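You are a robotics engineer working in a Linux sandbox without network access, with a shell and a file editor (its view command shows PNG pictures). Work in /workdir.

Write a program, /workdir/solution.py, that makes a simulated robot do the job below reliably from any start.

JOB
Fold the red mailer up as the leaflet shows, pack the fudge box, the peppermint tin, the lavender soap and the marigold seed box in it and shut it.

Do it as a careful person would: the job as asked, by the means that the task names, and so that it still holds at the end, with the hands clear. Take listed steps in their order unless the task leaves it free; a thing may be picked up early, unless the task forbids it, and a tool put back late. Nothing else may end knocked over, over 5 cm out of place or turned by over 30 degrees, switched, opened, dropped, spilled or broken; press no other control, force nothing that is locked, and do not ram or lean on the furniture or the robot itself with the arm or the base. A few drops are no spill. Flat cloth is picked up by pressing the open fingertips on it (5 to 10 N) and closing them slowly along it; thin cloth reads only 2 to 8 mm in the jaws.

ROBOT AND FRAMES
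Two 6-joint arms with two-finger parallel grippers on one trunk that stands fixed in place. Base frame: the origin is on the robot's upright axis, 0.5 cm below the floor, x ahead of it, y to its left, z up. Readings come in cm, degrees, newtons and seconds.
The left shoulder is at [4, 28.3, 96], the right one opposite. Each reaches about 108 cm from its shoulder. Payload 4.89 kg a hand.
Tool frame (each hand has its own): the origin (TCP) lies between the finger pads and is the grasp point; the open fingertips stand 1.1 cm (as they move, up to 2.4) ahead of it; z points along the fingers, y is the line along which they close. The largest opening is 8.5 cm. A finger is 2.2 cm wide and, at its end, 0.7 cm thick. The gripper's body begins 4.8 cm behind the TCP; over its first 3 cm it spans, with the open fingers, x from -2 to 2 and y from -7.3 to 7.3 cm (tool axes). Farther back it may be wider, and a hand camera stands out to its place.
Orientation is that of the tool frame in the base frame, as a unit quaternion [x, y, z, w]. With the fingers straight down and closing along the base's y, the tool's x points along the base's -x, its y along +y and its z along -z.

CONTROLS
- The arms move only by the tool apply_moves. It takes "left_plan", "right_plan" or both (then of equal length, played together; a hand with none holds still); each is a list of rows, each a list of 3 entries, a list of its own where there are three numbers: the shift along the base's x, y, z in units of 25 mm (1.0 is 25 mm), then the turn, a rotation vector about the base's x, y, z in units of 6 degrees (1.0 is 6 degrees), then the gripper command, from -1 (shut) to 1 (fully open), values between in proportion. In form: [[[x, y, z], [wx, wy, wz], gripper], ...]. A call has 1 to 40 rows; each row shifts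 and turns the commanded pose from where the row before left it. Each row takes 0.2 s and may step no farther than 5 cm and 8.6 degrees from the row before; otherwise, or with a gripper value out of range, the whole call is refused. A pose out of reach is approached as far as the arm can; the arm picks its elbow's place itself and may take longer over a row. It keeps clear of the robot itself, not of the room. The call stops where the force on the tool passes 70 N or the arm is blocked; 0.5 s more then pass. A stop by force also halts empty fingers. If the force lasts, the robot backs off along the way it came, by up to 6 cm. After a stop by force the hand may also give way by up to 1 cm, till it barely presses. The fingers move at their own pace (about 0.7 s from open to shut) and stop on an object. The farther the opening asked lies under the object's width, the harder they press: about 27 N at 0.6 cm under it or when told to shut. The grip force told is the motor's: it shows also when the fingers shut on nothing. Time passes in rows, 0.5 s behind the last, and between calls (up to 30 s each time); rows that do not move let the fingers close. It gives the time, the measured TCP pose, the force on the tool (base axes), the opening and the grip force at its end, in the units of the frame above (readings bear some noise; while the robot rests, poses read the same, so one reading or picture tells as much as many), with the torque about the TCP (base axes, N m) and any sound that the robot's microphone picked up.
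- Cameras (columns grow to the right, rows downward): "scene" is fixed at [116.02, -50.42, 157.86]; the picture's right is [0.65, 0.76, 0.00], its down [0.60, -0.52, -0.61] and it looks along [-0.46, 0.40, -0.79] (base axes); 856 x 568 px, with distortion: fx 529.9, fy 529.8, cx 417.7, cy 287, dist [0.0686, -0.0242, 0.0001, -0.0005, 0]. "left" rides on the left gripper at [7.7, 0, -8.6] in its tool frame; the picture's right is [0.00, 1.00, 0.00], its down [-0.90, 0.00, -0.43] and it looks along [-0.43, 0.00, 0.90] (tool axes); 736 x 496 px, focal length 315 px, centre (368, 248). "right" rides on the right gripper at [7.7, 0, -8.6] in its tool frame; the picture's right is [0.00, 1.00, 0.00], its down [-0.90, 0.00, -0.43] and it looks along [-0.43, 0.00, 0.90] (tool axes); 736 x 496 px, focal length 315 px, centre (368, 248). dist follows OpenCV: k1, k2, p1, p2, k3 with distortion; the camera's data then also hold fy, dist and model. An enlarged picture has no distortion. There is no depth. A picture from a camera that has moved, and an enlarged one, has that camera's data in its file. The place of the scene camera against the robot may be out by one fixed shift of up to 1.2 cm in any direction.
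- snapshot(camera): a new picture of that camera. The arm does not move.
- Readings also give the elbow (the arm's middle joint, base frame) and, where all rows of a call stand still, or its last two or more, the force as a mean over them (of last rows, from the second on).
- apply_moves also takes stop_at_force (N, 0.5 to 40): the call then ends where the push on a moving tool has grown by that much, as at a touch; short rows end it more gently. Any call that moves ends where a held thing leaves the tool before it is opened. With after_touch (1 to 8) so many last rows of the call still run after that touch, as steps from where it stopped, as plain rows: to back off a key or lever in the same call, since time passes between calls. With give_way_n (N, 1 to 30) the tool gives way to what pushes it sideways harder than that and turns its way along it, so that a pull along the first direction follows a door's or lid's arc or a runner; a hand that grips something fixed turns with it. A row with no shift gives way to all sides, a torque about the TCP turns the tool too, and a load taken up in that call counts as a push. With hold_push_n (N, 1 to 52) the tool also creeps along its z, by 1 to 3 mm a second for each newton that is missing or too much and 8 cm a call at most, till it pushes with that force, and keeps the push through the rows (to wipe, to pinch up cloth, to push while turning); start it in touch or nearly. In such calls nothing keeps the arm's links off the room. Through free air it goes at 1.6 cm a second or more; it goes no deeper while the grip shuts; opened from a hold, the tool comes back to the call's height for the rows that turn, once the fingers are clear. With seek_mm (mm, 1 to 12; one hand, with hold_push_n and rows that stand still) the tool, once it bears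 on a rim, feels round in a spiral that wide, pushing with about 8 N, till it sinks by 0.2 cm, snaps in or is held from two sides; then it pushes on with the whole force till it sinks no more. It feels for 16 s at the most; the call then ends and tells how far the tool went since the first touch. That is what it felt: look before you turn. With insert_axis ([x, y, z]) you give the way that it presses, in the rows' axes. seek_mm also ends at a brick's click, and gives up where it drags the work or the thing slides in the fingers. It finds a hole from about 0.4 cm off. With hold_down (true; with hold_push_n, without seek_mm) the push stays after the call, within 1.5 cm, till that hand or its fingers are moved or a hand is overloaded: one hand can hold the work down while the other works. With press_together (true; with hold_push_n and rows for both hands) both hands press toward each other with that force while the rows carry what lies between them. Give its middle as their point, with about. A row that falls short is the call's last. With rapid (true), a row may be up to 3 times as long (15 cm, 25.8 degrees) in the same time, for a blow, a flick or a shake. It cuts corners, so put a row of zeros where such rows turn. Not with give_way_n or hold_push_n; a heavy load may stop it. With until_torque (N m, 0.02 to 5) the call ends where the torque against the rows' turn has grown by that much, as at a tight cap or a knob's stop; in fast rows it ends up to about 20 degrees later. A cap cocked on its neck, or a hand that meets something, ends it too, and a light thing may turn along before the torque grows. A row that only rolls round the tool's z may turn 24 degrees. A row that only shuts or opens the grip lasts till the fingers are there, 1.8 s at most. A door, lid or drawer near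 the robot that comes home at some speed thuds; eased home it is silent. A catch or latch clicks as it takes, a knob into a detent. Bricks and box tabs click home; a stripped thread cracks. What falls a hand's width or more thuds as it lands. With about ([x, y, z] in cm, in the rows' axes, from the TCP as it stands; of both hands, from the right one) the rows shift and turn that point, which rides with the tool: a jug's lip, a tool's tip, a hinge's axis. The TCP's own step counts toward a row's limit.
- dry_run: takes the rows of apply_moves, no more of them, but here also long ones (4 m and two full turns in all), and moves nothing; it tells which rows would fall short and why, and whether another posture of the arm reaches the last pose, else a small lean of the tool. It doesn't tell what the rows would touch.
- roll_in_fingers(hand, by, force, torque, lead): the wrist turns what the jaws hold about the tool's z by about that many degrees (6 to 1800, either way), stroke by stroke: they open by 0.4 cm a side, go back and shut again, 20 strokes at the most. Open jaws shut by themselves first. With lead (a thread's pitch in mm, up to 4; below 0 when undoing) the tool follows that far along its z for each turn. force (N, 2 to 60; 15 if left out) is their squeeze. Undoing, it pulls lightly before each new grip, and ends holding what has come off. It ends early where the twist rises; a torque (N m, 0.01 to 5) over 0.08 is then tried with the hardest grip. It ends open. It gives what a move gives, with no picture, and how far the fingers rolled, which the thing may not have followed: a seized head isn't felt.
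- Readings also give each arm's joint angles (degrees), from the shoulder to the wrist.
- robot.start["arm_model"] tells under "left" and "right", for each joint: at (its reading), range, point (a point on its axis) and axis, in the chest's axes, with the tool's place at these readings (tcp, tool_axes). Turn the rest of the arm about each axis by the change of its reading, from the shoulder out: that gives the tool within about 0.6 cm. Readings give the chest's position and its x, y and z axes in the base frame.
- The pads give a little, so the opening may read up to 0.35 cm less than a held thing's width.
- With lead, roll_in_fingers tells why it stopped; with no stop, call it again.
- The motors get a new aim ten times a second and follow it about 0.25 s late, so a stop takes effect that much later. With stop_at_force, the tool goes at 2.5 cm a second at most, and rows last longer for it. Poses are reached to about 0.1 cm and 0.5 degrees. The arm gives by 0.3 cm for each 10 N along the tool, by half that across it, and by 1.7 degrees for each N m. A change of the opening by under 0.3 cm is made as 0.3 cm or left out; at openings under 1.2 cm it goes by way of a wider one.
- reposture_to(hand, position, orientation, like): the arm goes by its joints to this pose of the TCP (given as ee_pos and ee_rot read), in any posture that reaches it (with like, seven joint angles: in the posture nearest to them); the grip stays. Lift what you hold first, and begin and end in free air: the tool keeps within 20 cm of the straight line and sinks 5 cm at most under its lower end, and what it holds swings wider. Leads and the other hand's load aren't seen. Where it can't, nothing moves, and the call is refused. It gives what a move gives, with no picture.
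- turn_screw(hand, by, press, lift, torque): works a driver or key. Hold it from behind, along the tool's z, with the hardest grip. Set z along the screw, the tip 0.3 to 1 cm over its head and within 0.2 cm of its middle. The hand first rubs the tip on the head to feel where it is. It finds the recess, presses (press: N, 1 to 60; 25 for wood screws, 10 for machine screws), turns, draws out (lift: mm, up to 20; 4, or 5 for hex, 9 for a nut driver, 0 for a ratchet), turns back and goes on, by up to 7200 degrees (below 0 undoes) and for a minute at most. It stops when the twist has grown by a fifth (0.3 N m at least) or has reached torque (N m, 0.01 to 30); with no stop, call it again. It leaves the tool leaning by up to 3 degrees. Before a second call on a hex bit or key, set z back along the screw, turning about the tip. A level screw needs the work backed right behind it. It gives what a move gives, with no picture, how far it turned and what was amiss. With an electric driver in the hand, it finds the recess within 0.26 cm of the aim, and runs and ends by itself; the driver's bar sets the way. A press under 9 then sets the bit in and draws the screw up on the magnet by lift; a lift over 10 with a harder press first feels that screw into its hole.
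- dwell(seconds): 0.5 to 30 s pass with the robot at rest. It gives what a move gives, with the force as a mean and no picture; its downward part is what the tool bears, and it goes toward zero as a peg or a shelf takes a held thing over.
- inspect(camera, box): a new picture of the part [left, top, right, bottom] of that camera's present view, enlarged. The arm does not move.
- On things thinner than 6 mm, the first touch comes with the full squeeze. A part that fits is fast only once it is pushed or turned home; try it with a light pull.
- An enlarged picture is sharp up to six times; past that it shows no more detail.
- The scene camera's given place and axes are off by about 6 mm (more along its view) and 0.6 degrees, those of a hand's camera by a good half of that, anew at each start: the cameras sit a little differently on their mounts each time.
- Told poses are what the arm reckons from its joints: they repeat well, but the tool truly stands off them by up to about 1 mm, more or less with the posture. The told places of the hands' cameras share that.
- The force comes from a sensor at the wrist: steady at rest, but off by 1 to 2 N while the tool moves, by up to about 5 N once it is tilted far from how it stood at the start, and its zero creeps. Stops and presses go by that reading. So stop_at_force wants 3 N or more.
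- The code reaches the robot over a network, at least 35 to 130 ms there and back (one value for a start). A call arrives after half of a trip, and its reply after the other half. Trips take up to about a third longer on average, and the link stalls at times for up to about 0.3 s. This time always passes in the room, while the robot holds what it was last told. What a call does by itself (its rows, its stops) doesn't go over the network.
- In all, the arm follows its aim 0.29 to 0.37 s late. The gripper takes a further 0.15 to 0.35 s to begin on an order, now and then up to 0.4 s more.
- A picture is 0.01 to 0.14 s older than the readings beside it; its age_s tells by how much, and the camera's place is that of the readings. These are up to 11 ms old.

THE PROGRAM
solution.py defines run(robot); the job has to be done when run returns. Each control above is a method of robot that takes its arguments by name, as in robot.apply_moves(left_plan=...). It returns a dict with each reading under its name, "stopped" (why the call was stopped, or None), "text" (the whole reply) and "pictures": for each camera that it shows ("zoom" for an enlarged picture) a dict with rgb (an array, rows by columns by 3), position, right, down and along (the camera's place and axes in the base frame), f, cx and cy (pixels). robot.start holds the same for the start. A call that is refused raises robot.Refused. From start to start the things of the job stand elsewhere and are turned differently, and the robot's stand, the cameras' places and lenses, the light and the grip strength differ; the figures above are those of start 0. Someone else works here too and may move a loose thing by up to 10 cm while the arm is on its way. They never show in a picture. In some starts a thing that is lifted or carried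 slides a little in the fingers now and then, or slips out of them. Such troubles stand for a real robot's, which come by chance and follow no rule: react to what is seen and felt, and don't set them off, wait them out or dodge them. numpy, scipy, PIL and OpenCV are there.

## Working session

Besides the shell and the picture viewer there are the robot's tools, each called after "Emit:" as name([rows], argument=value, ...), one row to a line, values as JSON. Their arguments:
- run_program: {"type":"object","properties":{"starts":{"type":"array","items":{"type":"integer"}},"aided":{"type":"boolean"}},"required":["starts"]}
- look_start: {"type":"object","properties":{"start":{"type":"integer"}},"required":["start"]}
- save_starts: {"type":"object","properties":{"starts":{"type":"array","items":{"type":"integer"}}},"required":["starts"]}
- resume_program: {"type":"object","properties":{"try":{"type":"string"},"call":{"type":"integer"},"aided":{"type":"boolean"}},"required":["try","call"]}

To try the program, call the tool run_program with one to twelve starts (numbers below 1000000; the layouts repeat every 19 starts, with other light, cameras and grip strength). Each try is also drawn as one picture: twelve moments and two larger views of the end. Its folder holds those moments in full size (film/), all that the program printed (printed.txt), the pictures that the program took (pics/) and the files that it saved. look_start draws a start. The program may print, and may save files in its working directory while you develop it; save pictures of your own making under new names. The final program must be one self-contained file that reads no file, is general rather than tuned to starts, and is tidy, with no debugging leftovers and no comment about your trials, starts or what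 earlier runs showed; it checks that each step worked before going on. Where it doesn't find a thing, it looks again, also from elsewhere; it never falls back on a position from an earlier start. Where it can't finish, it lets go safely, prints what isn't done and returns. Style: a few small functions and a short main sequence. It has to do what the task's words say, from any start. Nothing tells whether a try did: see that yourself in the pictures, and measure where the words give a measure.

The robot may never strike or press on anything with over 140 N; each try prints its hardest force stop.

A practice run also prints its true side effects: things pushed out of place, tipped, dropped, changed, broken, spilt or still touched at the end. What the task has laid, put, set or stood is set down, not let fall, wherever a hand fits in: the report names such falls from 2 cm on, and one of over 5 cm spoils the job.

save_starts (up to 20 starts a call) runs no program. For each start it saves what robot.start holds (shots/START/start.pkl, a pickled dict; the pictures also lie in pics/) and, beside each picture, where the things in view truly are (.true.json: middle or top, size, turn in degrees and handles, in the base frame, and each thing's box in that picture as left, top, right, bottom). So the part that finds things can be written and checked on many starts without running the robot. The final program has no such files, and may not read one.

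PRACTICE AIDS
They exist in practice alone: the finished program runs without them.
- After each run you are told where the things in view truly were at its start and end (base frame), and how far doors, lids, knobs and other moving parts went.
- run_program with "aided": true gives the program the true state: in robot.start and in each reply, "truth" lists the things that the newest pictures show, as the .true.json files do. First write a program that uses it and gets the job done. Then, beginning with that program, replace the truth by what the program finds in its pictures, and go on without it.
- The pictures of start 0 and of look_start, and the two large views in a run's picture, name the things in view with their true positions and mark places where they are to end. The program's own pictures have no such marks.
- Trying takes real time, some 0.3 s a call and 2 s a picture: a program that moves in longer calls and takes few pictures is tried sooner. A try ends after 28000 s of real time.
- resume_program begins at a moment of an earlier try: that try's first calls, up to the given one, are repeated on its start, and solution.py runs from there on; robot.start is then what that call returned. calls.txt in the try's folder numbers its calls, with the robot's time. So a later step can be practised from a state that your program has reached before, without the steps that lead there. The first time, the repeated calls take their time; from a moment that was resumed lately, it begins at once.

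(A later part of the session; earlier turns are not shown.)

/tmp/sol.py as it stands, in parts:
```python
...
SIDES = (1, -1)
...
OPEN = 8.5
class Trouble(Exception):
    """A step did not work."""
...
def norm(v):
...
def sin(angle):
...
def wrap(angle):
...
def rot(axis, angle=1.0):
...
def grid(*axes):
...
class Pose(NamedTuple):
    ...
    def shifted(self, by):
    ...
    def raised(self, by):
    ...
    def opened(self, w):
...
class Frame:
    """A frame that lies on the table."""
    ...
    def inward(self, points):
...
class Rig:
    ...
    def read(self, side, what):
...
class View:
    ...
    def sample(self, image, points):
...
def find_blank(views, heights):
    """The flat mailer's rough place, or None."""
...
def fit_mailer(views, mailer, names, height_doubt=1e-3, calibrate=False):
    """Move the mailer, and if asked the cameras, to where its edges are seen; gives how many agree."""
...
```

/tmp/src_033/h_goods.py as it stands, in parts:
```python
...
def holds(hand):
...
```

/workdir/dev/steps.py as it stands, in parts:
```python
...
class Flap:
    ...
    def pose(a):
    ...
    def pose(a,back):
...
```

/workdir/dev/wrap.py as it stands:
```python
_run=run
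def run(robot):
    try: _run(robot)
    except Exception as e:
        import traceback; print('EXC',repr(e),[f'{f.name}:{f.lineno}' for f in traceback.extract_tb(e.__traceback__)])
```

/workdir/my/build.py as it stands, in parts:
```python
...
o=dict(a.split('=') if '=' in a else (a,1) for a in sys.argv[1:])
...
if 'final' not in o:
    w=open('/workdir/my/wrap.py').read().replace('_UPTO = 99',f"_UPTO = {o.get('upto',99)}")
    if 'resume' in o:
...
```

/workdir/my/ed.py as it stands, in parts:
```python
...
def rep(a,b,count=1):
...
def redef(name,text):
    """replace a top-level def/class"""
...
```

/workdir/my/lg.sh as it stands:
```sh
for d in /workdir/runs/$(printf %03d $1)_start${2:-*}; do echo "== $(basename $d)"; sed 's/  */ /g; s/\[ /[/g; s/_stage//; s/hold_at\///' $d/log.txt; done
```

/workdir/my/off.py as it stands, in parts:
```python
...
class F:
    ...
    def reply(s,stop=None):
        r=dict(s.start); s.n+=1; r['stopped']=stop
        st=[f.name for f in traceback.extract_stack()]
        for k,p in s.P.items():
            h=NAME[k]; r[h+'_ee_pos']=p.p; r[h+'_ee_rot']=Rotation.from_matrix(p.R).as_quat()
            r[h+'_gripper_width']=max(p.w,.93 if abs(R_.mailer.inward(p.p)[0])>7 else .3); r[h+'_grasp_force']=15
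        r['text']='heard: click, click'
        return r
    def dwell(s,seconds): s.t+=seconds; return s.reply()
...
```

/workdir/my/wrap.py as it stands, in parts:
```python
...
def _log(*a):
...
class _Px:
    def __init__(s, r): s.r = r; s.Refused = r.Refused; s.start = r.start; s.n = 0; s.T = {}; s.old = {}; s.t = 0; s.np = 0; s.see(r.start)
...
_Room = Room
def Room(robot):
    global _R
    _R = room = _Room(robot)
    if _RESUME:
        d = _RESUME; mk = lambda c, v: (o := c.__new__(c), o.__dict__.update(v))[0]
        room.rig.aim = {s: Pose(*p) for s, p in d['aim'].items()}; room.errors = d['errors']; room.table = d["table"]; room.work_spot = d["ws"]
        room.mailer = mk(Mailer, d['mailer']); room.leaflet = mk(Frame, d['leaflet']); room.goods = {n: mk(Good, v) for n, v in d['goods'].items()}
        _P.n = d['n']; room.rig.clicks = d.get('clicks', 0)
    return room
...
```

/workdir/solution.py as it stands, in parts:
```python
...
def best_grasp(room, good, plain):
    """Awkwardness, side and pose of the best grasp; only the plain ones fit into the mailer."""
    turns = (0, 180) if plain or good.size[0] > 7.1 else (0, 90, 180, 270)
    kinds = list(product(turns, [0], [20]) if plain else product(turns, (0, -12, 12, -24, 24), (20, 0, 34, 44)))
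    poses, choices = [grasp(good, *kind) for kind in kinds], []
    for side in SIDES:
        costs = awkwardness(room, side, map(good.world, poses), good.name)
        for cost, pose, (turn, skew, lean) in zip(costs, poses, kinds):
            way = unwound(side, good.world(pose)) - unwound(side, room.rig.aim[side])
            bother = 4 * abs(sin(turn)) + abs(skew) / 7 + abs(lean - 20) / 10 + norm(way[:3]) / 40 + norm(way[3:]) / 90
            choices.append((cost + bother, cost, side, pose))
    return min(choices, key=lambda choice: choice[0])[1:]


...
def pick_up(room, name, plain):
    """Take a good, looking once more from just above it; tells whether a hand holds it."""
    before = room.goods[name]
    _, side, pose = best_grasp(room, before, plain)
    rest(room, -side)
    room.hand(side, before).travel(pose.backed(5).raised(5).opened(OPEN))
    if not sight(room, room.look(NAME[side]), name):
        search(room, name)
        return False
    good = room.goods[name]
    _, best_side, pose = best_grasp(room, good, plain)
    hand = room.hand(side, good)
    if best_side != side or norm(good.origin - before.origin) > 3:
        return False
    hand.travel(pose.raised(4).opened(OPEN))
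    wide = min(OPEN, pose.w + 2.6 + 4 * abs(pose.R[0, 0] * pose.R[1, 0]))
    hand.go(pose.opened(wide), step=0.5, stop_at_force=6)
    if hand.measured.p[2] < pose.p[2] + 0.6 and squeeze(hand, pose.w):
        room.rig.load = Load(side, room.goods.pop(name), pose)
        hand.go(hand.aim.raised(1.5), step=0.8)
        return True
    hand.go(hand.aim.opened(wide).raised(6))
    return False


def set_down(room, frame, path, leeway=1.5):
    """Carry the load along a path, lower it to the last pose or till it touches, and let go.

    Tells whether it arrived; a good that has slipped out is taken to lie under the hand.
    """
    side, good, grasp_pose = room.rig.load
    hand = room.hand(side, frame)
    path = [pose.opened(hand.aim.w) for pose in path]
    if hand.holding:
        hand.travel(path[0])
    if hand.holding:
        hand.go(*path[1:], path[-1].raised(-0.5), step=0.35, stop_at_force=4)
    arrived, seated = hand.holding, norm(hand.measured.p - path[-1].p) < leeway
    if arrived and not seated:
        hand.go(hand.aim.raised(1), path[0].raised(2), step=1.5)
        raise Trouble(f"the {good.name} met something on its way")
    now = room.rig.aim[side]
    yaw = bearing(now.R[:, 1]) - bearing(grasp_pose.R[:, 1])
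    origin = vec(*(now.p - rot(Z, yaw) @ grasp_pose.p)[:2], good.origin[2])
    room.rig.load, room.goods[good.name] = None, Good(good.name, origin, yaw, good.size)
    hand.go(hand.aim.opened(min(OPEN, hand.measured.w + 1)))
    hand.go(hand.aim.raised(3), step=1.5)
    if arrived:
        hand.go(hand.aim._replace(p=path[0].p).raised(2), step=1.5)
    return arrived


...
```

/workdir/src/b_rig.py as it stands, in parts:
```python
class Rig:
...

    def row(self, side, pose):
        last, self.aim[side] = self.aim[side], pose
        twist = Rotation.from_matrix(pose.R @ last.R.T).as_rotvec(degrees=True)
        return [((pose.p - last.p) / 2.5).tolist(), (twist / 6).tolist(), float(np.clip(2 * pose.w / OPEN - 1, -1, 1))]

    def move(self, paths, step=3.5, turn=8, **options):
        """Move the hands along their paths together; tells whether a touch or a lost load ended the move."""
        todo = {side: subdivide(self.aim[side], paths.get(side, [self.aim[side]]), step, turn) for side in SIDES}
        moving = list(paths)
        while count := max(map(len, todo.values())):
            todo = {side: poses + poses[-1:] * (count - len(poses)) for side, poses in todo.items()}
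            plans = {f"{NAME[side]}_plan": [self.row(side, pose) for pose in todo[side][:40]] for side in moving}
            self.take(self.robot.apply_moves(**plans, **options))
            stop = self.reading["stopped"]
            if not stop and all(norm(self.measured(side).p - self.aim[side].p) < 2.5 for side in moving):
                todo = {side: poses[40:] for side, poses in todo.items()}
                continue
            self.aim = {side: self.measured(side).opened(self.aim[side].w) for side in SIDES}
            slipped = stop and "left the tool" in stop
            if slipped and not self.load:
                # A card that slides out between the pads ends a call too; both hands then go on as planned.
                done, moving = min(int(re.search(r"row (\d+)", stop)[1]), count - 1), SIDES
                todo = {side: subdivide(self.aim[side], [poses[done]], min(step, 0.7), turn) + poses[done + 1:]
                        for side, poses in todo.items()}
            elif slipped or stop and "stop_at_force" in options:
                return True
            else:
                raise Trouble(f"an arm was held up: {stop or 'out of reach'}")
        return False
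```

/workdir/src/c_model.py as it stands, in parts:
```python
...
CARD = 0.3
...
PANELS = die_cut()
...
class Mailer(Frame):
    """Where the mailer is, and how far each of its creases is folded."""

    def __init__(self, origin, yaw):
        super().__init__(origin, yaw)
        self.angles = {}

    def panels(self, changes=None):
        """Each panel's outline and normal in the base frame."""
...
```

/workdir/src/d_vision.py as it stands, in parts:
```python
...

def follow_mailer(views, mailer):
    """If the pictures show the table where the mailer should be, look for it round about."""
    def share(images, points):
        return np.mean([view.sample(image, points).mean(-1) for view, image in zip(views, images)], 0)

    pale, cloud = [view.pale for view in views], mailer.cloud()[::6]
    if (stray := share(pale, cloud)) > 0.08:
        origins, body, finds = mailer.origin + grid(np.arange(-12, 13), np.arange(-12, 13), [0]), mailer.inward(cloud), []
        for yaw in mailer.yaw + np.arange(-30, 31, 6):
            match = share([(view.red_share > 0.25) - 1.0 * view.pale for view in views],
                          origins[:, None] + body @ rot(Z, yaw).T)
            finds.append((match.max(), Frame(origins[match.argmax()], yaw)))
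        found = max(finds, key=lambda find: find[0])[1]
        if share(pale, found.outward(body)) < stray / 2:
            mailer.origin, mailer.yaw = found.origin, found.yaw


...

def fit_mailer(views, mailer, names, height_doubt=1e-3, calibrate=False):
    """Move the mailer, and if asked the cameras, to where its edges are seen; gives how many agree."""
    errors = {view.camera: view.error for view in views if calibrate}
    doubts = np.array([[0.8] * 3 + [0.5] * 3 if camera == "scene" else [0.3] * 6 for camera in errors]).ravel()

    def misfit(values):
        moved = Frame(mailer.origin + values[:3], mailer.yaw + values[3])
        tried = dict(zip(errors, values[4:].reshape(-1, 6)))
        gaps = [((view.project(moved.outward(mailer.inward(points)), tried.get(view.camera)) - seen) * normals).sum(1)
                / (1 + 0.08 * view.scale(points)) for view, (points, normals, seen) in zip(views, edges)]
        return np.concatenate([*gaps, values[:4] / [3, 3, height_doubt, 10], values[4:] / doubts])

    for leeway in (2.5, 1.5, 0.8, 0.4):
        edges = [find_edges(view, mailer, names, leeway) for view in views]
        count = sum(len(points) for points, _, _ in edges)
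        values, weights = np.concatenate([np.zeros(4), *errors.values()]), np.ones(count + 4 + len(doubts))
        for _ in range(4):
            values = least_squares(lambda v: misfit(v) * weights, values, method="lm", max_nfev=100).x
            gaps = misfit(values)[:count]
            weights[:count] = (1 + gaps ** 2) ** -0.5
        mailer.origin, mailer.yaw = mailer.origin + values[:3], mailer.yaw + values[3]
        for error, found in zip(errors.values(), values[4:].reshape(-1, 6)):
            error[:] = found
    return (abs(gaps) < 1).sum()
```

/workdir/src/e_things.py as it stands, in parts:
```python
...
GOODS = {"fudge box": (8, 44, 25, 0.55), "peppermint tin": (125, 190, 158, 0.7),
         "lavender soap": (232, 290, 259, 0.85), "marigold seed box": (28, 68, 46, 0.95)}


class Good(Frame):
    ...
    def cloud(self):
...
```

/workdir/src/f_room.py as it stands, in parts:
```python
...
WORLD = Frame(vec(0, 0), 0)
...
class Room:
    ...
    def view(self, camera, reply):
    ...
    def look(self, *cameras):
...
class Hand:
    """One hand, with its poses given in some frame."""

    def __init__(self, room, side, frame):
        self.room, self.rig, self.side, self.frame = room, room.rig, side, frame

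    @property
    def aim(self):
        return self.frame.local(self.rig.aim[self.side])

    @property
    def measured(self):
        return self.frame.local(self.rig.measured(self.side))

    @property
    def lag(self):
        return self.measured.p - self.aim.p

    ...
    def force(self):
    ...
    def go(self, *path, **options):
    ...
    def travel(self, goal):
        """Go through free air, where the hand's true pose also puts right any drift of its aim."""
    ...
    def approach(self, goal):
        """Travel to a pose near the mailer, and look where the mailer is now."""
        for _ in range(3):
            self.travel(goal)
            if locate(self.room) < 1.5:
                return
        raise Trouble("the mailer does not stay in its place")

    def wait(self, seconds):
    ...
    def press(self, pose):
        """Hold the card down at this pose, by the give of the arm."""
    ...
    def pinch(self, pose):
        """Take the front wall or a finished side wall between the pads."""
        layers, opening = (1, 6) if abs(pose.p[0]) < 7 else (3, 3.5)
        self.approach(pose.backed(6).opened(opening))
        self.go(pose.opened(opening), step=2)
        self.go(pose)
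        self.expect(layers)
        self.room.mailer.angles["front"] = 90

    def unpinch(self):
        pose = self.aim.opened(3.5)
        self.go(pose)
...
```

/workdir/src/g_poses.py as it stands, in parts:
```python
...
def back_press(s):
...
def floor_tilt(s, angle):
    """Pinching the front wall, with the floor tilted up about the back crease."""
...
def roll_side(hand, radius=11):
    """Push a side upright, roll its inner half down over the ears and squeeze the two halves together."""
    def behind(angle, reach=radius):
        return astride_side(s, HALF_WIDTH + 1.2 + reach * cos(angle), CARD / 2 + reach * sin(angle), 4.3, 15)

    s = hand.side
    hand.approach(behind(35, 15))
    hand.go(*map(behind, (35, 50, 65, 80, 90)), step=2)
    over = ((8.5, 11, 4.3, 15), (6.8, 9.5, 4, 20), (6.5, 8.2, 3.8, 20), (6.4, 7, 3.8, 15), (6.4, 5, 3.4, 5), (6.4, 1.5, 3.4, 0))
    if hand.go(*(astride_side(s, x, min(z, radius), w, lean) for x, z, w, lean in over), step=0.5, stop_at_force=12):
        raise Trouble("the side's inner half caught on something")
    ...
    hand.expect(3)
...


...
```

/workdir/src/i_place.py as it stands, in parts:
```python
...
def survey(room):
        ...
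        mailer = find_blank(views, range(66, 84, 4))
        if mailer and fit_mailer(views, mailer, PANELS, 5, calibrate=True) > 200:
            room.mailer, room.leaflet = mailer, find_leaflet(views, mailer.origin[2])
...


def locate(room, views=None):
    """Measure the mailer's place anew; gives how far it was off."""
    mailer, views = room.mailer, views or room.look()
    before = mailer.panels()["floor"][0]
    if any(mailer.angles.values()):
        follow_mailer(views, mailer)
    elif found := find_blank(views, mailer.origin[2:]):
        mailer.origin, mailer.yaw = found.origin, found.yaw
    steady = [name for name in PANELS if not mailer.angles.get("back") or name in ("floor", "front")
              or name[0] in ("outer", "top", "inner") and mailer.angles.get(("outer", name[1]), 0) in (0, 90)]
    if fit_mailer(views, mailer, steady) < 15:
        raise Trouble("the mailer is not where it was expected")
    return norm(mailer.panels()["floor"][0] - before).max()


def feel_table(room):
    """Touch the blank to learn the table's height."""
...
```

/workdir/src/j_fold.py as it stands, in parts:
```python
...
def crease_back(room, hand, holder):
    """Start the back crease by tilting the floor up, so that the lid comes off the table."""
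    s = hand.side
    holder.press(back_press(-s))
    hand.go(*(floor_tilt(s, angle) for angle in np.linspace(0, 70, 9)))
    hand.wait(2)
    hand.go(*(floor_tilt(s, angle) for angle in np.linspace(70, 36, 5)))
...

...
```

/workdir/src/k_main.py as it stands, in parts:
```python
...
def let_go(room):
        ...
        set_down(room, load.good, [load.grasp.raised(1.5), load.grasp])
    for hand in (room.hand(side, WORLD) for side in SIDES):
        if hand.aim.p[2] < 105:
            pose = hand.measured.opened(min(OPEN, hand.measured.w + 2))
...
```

```bash
cd /workdir && cp -r src /tmp/src_bak_040 && cat > /tmp/e1.py <<'E'
import sys; sys.path.insert(0,'/workdir/my')
from ed import *
rep("step=0.5, stop_at_force=12):","step=0.5, stop_at_force=30):")
# locate with two candidates
redef('follow_mailer','''
def follow_mailer(views, mailer):
    """The rough place of the partly folded mailer, looked for round about where it was."""
    origins = mailer.origin + grid(np.arange(-12, 13), np.arange(-12, 13), [0])
    body, finds = mailer.inward(mailer.cloud()[::6]), []
    votes = [(view, (view.red_share > 0.25) - 1.0 * view.pale) for view in views]
    for yaw in mailer.yaw + np.arange(-30, 31, 6):
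        match = sum(view.sample(image, origins[:, None] + body @ rot(Z, yaw).T).mean(1) for view, image in votes)
        finds.append((match.max(), Frame(origins[match.argmax()], yaw)))
    return max(finds, key=lambda find: find[0])[1]
''')
rep('''def fit_mailer(views, mailer, names, height_doubt=1e-3, calibrate=False):''','''def fit_mailer(views, mailer, names, leeways=(2.5, 1.5, 0.8, 0.4), height_doubt=1e-3, calibrate=False):''')
rep("for leeway in (2.5, 1.5, 0.8, 0.4):","for leeway in leeways:")
rep("fit_mailer(views, mailer, PANELS, 5, calibrate=True)","fit_mailer(views, mailer, PANELS, height_doubt=5, calibrate=True)")
redef('locate','''
def locate(room, views=None):
    """Measure the mailer's place anew; gives how far it was off."""
    mailer, views = room.mailer, views or room.look()
    before, angles = mailer.panels()["floor"][0], mailer.angles
    steady = [name for name in PANELS if not angles.get("back") or name in ("floor", "front")
              or name[0] in ("outer", "top", "inner") and angles.get(("outer", name[1]), 0) in (0, 90)]
    rough = follow_mailer(views, mailer) if any(angles.values()) else find_blank(views, mailer.origin[2:]) or mailer
    elsewhere = Mailer(rough.origin, rough.yaw, angles)
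    here, there = fit_mailer(views, mailer, steady, (0.8, 0.4)), fit_mailer(views, elsewhere, steady)
    if there > 1.1 * here + 20:
        mailer.origin, mailer.yaw = elsewhere.origin, elsewhere.yaw
    elif here < 15:
        raise Trouble("the mailer is not where it was expected")
    return norm(mailer.panels()["floor"][0] - before).max()
''')
rep('''    def __init__(self, origin, yaw):
        super().__init__(origin, yaw)
        self.angles = {}
''','''    def __init__(self, origin, yaw, angles=()):
        super().__init__(origin, yaw)
        self.angles = dict(angles)
''')
rep('''        """Travel to a pose near the mailer, and look where the mailer is now."""
        for _ in range(3):
            self.travel(goal)
            if locate(self.room) < 1.5:
''','''        """Travel to a pose near the mailer and, unless the other hand has hold of it, look where it is now."""
        for _ in range(3):
            self.travel(goal)
            if self.rig.aim[-self.side].w < CARD or locate(self.room) < 1.5:
''')
rep('''        self.go(pose)
        for _ in range(12):
            self.go(pose.shifted(-self.lag / max(1, norm(self.lag))))
            self.wait(1)
            if self.measured.p[2] < pose.p[2] + 0.1:
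''','''        for _ in range(20):
            way = pose.p - self.measured.p
            self.go(pose.shifted(way * min(1, 2 / norm(way) - 1)))
            self.wait(1)
            if self.measured.p[2] < pose.p[2] + 0.1:
''')
rep('''    def row(self, side, pose):''','''    def arrived(self, side):
        """Whether a hand is where it was told, but for the give of its arm."""
        return norm(self.measured(side).p - self.aim[side].p) < 2.5 + norm(self.read(side, "ft_force")) / 30

    def row(self, side, pose):''')
rep("all(norm(self.measured(side).p - self.aim[side].p) < 2.5 for side in moving)","all(map(self.arrived, moving))")
rep('''    @property
    def holding(self):
        return self.grip > 1.2
''','''    def holds(self, force=0.8):
        """Whether the jaws press with more than this force; a faint reading is taken several times."""
        readings = [self.grip]
        while len(readings) < 4 and readings[0] < force + 1.5:
            self.wait(0.5)
            readings.append(self.grip)
        return np.mean(readings) > force
''')
redef('squeeze','''
def squeeze(hand, name, width, slant):
    """Close the jaws, on a carton only till they press; tells whether they found something."""
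    wide, pace = hand.aim, 0.2 if name in CARTONS else 0.4
    for under in np.arange(pace - slant * (name in CARTONS), 3.5 * pace, pace):
        hand.go(wide.opened(width - under))
        hand.wait(1)
        if hand.holds(7 * pace):
            return True
        hand.go(wide)
    return False
''')
rep('''    wide = min(OPEN, pose.w + 2.6 + 4 * abs(pose.R[0, 0] * pose.R[1, 0]))
''','''    slant = 3.5 * abs(pose.R[0, 1] * pose.R[1, 1])  # How much wider a good is when it is taken askew.
    wide = min(OPEN, pose.w + slant + 2.6)
''')
rep("squeeze(hand, pose.w):","squeeze(hand, name, pose.w, slant):")
rep("hand.holding","hand.holds()",4)
rep('''"marigold seed box": (28, 68, 46, 0.95)}
''','''"marigold seed box": (28, 68, 46, 0.95)}
CARTONS = ("fudge box", "marigold seed box")
''')
rep('''            bother = 4 * abs(sin(turn)) + abs(skew) / 7 + abs(lean - 20) / 10 + norm(way[:3]) / 40 + norm(way[3:]) / 90
''','''            bother = 4 * abs(sin(turn)) + abs(lean - 20) / 10 + norm(way[:3]) / 40 + norm(way[3:]) / 90
            bother += abs(skew) * (2 if good.name in CARTONS else 0.15)
''')
rep('''    for hand in (room.hand(side, WORLD) for side in SIDES):
''','''    for hand in sorted((room.hand(side, WORLD) for side in SIDES), key=lambda hand: hand.grip):
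''')
E
python3 /tmp/e1.py; cat > /tmp/x3.py <<'E'
def exp(room):
    s=-1
    for w in (0.0,0.1,0.18,0.22):
        hand=room.hand(s); pose=floor_tilt(s,0).opened(w)
        hand.pinch(pose); o=[]
        for dz in (0,-.6):
            hand.go(pose.raised(dz))
            for _ in range(4):
                hand.wait(.5); o.append(f"{hand.force.round().astype(int)}")
            o.append(f"{hand.measured.w}/{hand.grip:.0f} |")
        _log('G',w,*o); hand.unpinch()
def stages():
    for _ in range(3): yield 'e', exp, {}
E
python3 my/build.py resume=39:5:2 extra=/tmp/x3.py; sed -n '120,130p' runs/039_start5/calls.txt | cut -c1-100
```

```text
039_start5 call 69
1869 lines
120 227.4 s apply_moves
121 228.6 s dwell
122 233.8 s apply_moves
123 235.0 s dwell
124 235.1 s snapshot
125 235.3 s snapshot
126 235.5 s snapshot
127 243.8 s apply_moves
128 244.9 s dwell
129 245.0 s snapshot
130 245.2 s snapshot
```

Emit:
resume_program(try="039_start5", call=69, aided=true)

```text
start 5: the program ran to its end; ended at 135 s after 0 calls; force stops 0; side effects: none; picture: runs/041_start5/film.png
truly, at the start (base frame, cm): red mailer middle [73.9, -4.4, 74.7], turned 18.0 degrees; fudge box middle [42.8, 13.9, 75.6], turned -149.0 degrees; red mailer inside top [73.8, -4.0, 74.8], turned 18.0 degrees; peppermint tin middle [44.3, 0.2, 75.5], turned 156.0 degrees; lavender soap middle [102.8, -14.0, 75.5], turned 33.0 degrees; marigold seed box middle [101.2, -5.8, 75.5], turned -26.0 degrees; mailer leaflet middle [68.5, 36.1, 87.8], turned -1.0 degrees; red mailer tuck flap middle [65.9, 20.1, 74.7], turned to -0.0 degrees (shut 90.0, open 0.0); red mailer lid middle [68.5, 12.2, 74.7], turned to -0.0 degrees (shut 90.0, open 0.0); red mailer right lid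 wing middle [78.4, 15.5, 74.7], turned to 0.0 degrees (shut 90.0, open 0.0); red mailer left front ear middle [65.7, -16.2, 74.7], turned to -0.0 degrees (shut 90.0, open 0.0); red mailer left lid wing middle [58.4, 9.0, 74.7], turned to 0.0 degrees (shut 90.0, open 0.0); red mailer back wall middle [71.1, 4.0, 74.7], turned to -0.0 degrees (shut 90.0, open 0.0); red mailer right back ear middle [82.1, 7.5, 74.7], turned to 0.0 degrees (shut 90.0, open 0.0); red mailer front wall middle [76.6, -12.7, 74.7], turned to 0.0 degrees (shut 90.0, open 0.0); red mailer left outer wall middle [62.0, -8.3, 74.7], turned to -0.0 degrees (shut 90.0, open 0.0)
truly, at the end (base frame, cm): red mailer middle [73.9, -4.3, 74.7], turned 18.0 degrees; fudge box middle [42.8, 13.9, 75.6], turned -149.0 degrees; red mailer inside top [73.8, -4.0, 74.8], turned 18.0 degrees; peppermint tin middle [44.3, 0.2, 75.5], turned 156.0 degrees; lavender soap middle [102.8, -14.0, 75.5], turned 33.0 degrees; marigold seed box middle [101.2, -5.8, 75.5], turned -26.0 degrees; mailer leaflet middle [68.5, 36.1, 87.8], turned -1.0 degrees; black piano key middle [65.8, 62.3, 75.9], turned -90.0 degrees
truly, parts that move: red mailer tuck flap turns from 90 (shut) to 0 (open) degrees: -0 at the start, -0 to -0 on the way, -0 at the end; red mailer lid turns from 90 (shut) to 0 (open) degrees: -0 at the start, -0 to -0 on the way, -0 at the end; red mailer right lid wing turns from 90 (shut) to 0 (open) degrees: 0 at the start, 0 to 0 on the way, 0 at the end; red mailer left front ear turns from 90 (shut) to 0 (open) degrees: -0 at the start, -62 to -0 on the way, -62 at the end; red mailer left lid wing turns from 90 (shut) to 0 (open) degrees: 0 at the start, 0 to 0 on the way, 0 at the end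; red mailer back wall turns from 90 (shut) to 0 (open) degrees: -0 at the start, -0 to -0 on the way, 0 at the end; red mailer right back ear turns from 90 (shut) to 0 (open) degrees: 0 at the start, 0 to 0 on the way, 0 at the end; red mailer front wall turns from 90 (shut) to 0 (open) degrees: 0 at the start, 0 to 156 on the way, 89.7 at the end
```

```bash
cd /workdir && sh my/lg.sh 41 | cut -c1-220
```

```text
== 041_start5
EXC KeyError('scene') ['run:1867', 'run:1755', 'Room:1854', '__init__:665']
END 0 t=135 
```

```bash
cd /workdir && python3 - <<'E'
s=open('my/wrap.py').read()
s=s.replace("""    _R = room = _Room(robot)
""","""    if _RESUME: robot.start = {**robot.r.dwell(seconds=.5), 'pictures': robot.r.snapshot(camera='scene')['pictures']}
    _R = room = _Room(robot)
""").replace("_P.n = d['n'];","_P.n = d['n'] + 2;")
open('my/wrap.py','w').write(s)
E
python3 my/build.py resume=39:5:2 extra=/tmp/x3.py
```

```text
039_start5 call 69
1870 lines
```

Emit:
resume_program(try="039_start5", call=69, aided=true)

```text
start 5: the program ran to its end; ended at 234 s after 80 calls; force stops 0; side effects: none; picture: runs/042_start5/film.png
truly, at the start (base frame, cm): red mailer middle [73.9, -4.4, 74.7], turned 18.0 degrees; fudge box middle [42.8, 13.9, 75.6], turned -149.0 degrees; red mailer inside top [73.8, -4.0, 74.8], turned 18.0 degrees; peppermint tin middle [44.3, 0.2, 75.5], turned 156.0 degrees; lavender soap middle [102.8, -14.0, 75.5], turned 33.0 degrees; marigold seed box middle [101.2, -5.8, 75.5], turned -26.0 degrees; mailer leaflet middle [68.5, 36.1, 87.8], turned -1.0 degrees; red mailer tuck flap middle [65.9, 20.1, 74.7], turned to -0.0 degrees (shut 90.0, open 0.0); red mailer lid middle [68.5, 12.2, 74.7], turned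 to -0.0 degrees (shut 90.0, open 0.0); red mailer right lid wing middle [78.4, 15.5, 74.7], turned to 0.0 degrees (shut 90.0, open 0.0); red mailer left front ear middle [65.7, -16.2, 74.7], turned to -0.0 degrees (shut 90.0, open 0.0); red mailer left lid wing middle [58.4, 9.0, 74.7], turned to 0.0 degrees (shut 90.0, open 0.0); red mailer back wall middle [71.1, 4.0, 74.7], turned to -0.0 degrees (shut 90.0, open 0.0); red mailer right back ear middle [82.1, 7.5, 74.7], turned to 0.0 degrees (shut 90.0, open 0.0); red mailer front wall middle [76.6, -12.7, 74.7], turned to 0.0 degrees (shut 90.0, open 0.0); red mailer left outer wall middle [62.0, -8.3, 74.7], turned to -0.0 degrees (shut 90.0, open 0.0)
truly, at the end (base frame, cm): red mailer middle [74.3, -4.9, 74.7], turned 19.0 degrees; fudge box middle [42.8, 13.9, 75.6], turned -149.0 degrees; red mailer inside top [74.2, -4.5, 74.8], turned 19.0 degrees; peppermint tin middle [44.3, 0.2, 75.5], turned 156.0 degrees; lavender soap middle [102.8, -14.0, 75.5], turned 33.0 degrees; marigold seed box middle [101.2, -5.8, 75.5], turned -26.0 degrees; mailer leaflet middle [68.5, 36.1, 87.8], turned -1.0 degrees; black piano key middle [65.8, 62.3, 75.9], turned -90.0 degrees
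truly, parts that move: red mailer tuck flap turns from 90 (shut) to 0 (open) degrees: -0 at the start, -0 to -0 on the way, -0 at the end; red mailer lid turns from 90 (shut) to 0 (open) degrees: -0 at the start, -0 to -0 on the way, -0 at the end; red mailer right lid wing turns from 90 (shut) to 0 (open) degrees: 0 at the start, 0 to 0 on the way, 0 at the end; red mailer left front ear turns from 90 (shut) to 0 (open) degrees: -0 at the start, -31.7 to -0 on the way, -31.7 at the end; red mailer left lid wing turns from 90 (shut) to 0 (open) degrees: 0 at the start, 0 to 0 on the way, 0 at the end; red mailer back wall turns from 90 (shut) to 0 (open) degrees: -0 at the start, -0 to -0 on the way, -0 at the end; red mailer right back ear turns from 90 (shut) to 0 (open) degrees: 0 at the start, 0 to 0 on the way, 0 at the end; red mailer front wall turns from 90 (shut) to 0 (open) degrees: 0 at the start, 0 to 89.7 on the way, 88.2 at the end
```

```bash
cd /workdir && sh my/lg.sh 42 | cut -c1-220
```

```text
== 042_start5
#2 e call 71 t=135
 loc 76 p3 pinch 0.1 n692 e[0 1 1] -0 fw=90 lfe=-32 rfe=-32
G 0.0 [0 0 1] [0 -1 1] [0 0 1] [0 0 1] 0.28/74 | [3 -1 7] [6 -1 8] [-3 0 12] [-1 0 12] 0.28/74 |
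 loc 95 p6 pinch 0.2 n645 e[0 0 1] -0 
G 0.1 [0 -1 1] [0 0 1] [0 0 1] [0 0 1] 0.28/73 | [5 0 9] [-4 1 17] [5 -2 8] [4 -2 10] 0.28/73 |
 loc 114 p9 pinch 0.3 n643 e[0 0 1] 0 
G 0.18 [1 0 1] [0 0 0] [1 0 1] [0 0 1] 0.28/74 | [1 0 11] [-4 0 10] [0 -1 10] [1 -1 10] 0.28/73 |
 loc 133 p12 pinch 0.2 n639 e[0 0 1] -0 fw=88
G 0.22 [0 0 1] [0 -1 0] [0 0 0] [0 0 2] 0.28/73 | [-1 1 12] [0 0 10] [-1 0 12] [0 0 10] 0.28/73 |
END 149 t=234 fw=88 lfe=-32 rfe=-32
```

```bash
cd /workdir && for d in runs/038_start10 runs/039_*; do echo -n "$(basename $d) "; grep "ear_stage" $d/trace.txt | grep -v "pinch\|rest" | sed 's/  */ /g; s/\[ /[/g' | grep -o "F\[[-0-9 ]*\] w0\.[0-9]* g[3-9][0-9]" | grep -v "w0.0" | sed -n '2,9p' | sed 's/ w0.[0-9]*//' | tr '\n' ' '; echo; done; grep -h "force stop\|hardest" runs/039_start5/printed.txt; grep -l "passed i" runs/0*/log.txt
```

```text
038_start10 F[-4 -3 15] g55 F[-2 -3 14] g55 F[0 -2 12] g54 F[1 -1 12] g55 F[-2 -1 13] g54 F[-1 -2 12] g55 F[2 -1 10] g55 F[-2 -1 12] g55 
039_start1 F[1 -1 15] g32 F[1 -1 15] g31 F[1 0 15] g31 F[-1 1 15] g31 F[2 -1 15] g31 F[2 -1 15] g30 F[3 -1 14] g31 F[2 -1 15] g31 
039_start2 F[3 -2 15] g74 F[1 1 10] g74 F[-4 1 16] g75 F[-3 0 13] g75 F[2 1 10] g75 F[-2 0 15] g74 F[-1 0 13] g74 F[-3 1 14] g75 
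039_start3 F[-1 -2 15] g74 F[-2 -2 15] g75 F[-1 -2 14] g74 F[-1 -2 14] g74 F[0 -1 14] g74 F[0 -1 14] g74 F[1 -1 14] g75 F[1 -1 14] g74 
039_start4 F[1 -2 15] g63 F[0 -2 14] g63 F[1 -2 15] g63 F[-1 -1 15] g63 F[-1 -1 16] g63 F[0 -1 15] g62 F[1 -1 15] g62 F[0 -2 15] g63 
039_start5 
039_start55 F[-2 -3 17] g81 F[-3 0 15] g80 F[-3 0 14] g80 F[-4 0 15] g80 F[-2 0 14] g80 F[-2 1 14] g80 F[0 0 12] g80 F[-3 0 14] g81 
039_start6 F[1 -2 15] g36 F[0 -2 15] g36 F[1 -2 14] g36 F[0 -2 14] g36 F[0 -1 14] g36 F[1 -1 14] g35 F[1 -1 14] g36 F[1 -1 14] g36 
039_start9 F[-1 -2 12] g38 F[-1 -2 12] g38 F[-1 -2 12] g38 F[-1 -2 12] g39 F[-1 -1 12] g38 F[-1 -1 12] g38 F[0 -1 12] g38 F[-1 -2 12] g38 
runs/011_start55/log.txt
runs/021_start55/log.txt
runs/039_start5/log.txt
```

```bash
cd /workdir && cat > /tmp/e2.py <<'E'
import sys; sys.path.insert(0,'/workdir/my')
from ed import *
rep('''    s = hand.side
    holder.press(back_press(-s))
''','''    s = hand.side
    hand.go(floor_tilt(s, 0).raised(0.1))
    holder.press(back_press(-s))
''')
E
python3 /tmp/e2.py; sed -i "s/r\[h+'_grasp_force'\]=15/r[h+'_grasp_force']=15; r[h+'_ft_force']=[0,0,0]/" my/off.py; timeout 500 python3 my/off.py 1 17 2>&1 | cut -c1-400 | tail; python3 my/build.py
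```

```text
1 calls 423 t=806 cpu=56 P [[62 -1] -46] s=-1[[58  0] -64] ear_0:f[33  6]>[32 -9] pack313:m[104  -4]>[ 90 -11] pick_up/spare1=-0.5 squeeze/spare1=-0.5
17 calls 424 t=810 cpu=54 [[54  0] -109] s=-1[[56  0] -67] ear_0:p[38 15]>[86  5] pack60:l[94 14]>[86 11] pack460:m[105 -10]>[ 86 -15]
1858 lines
```

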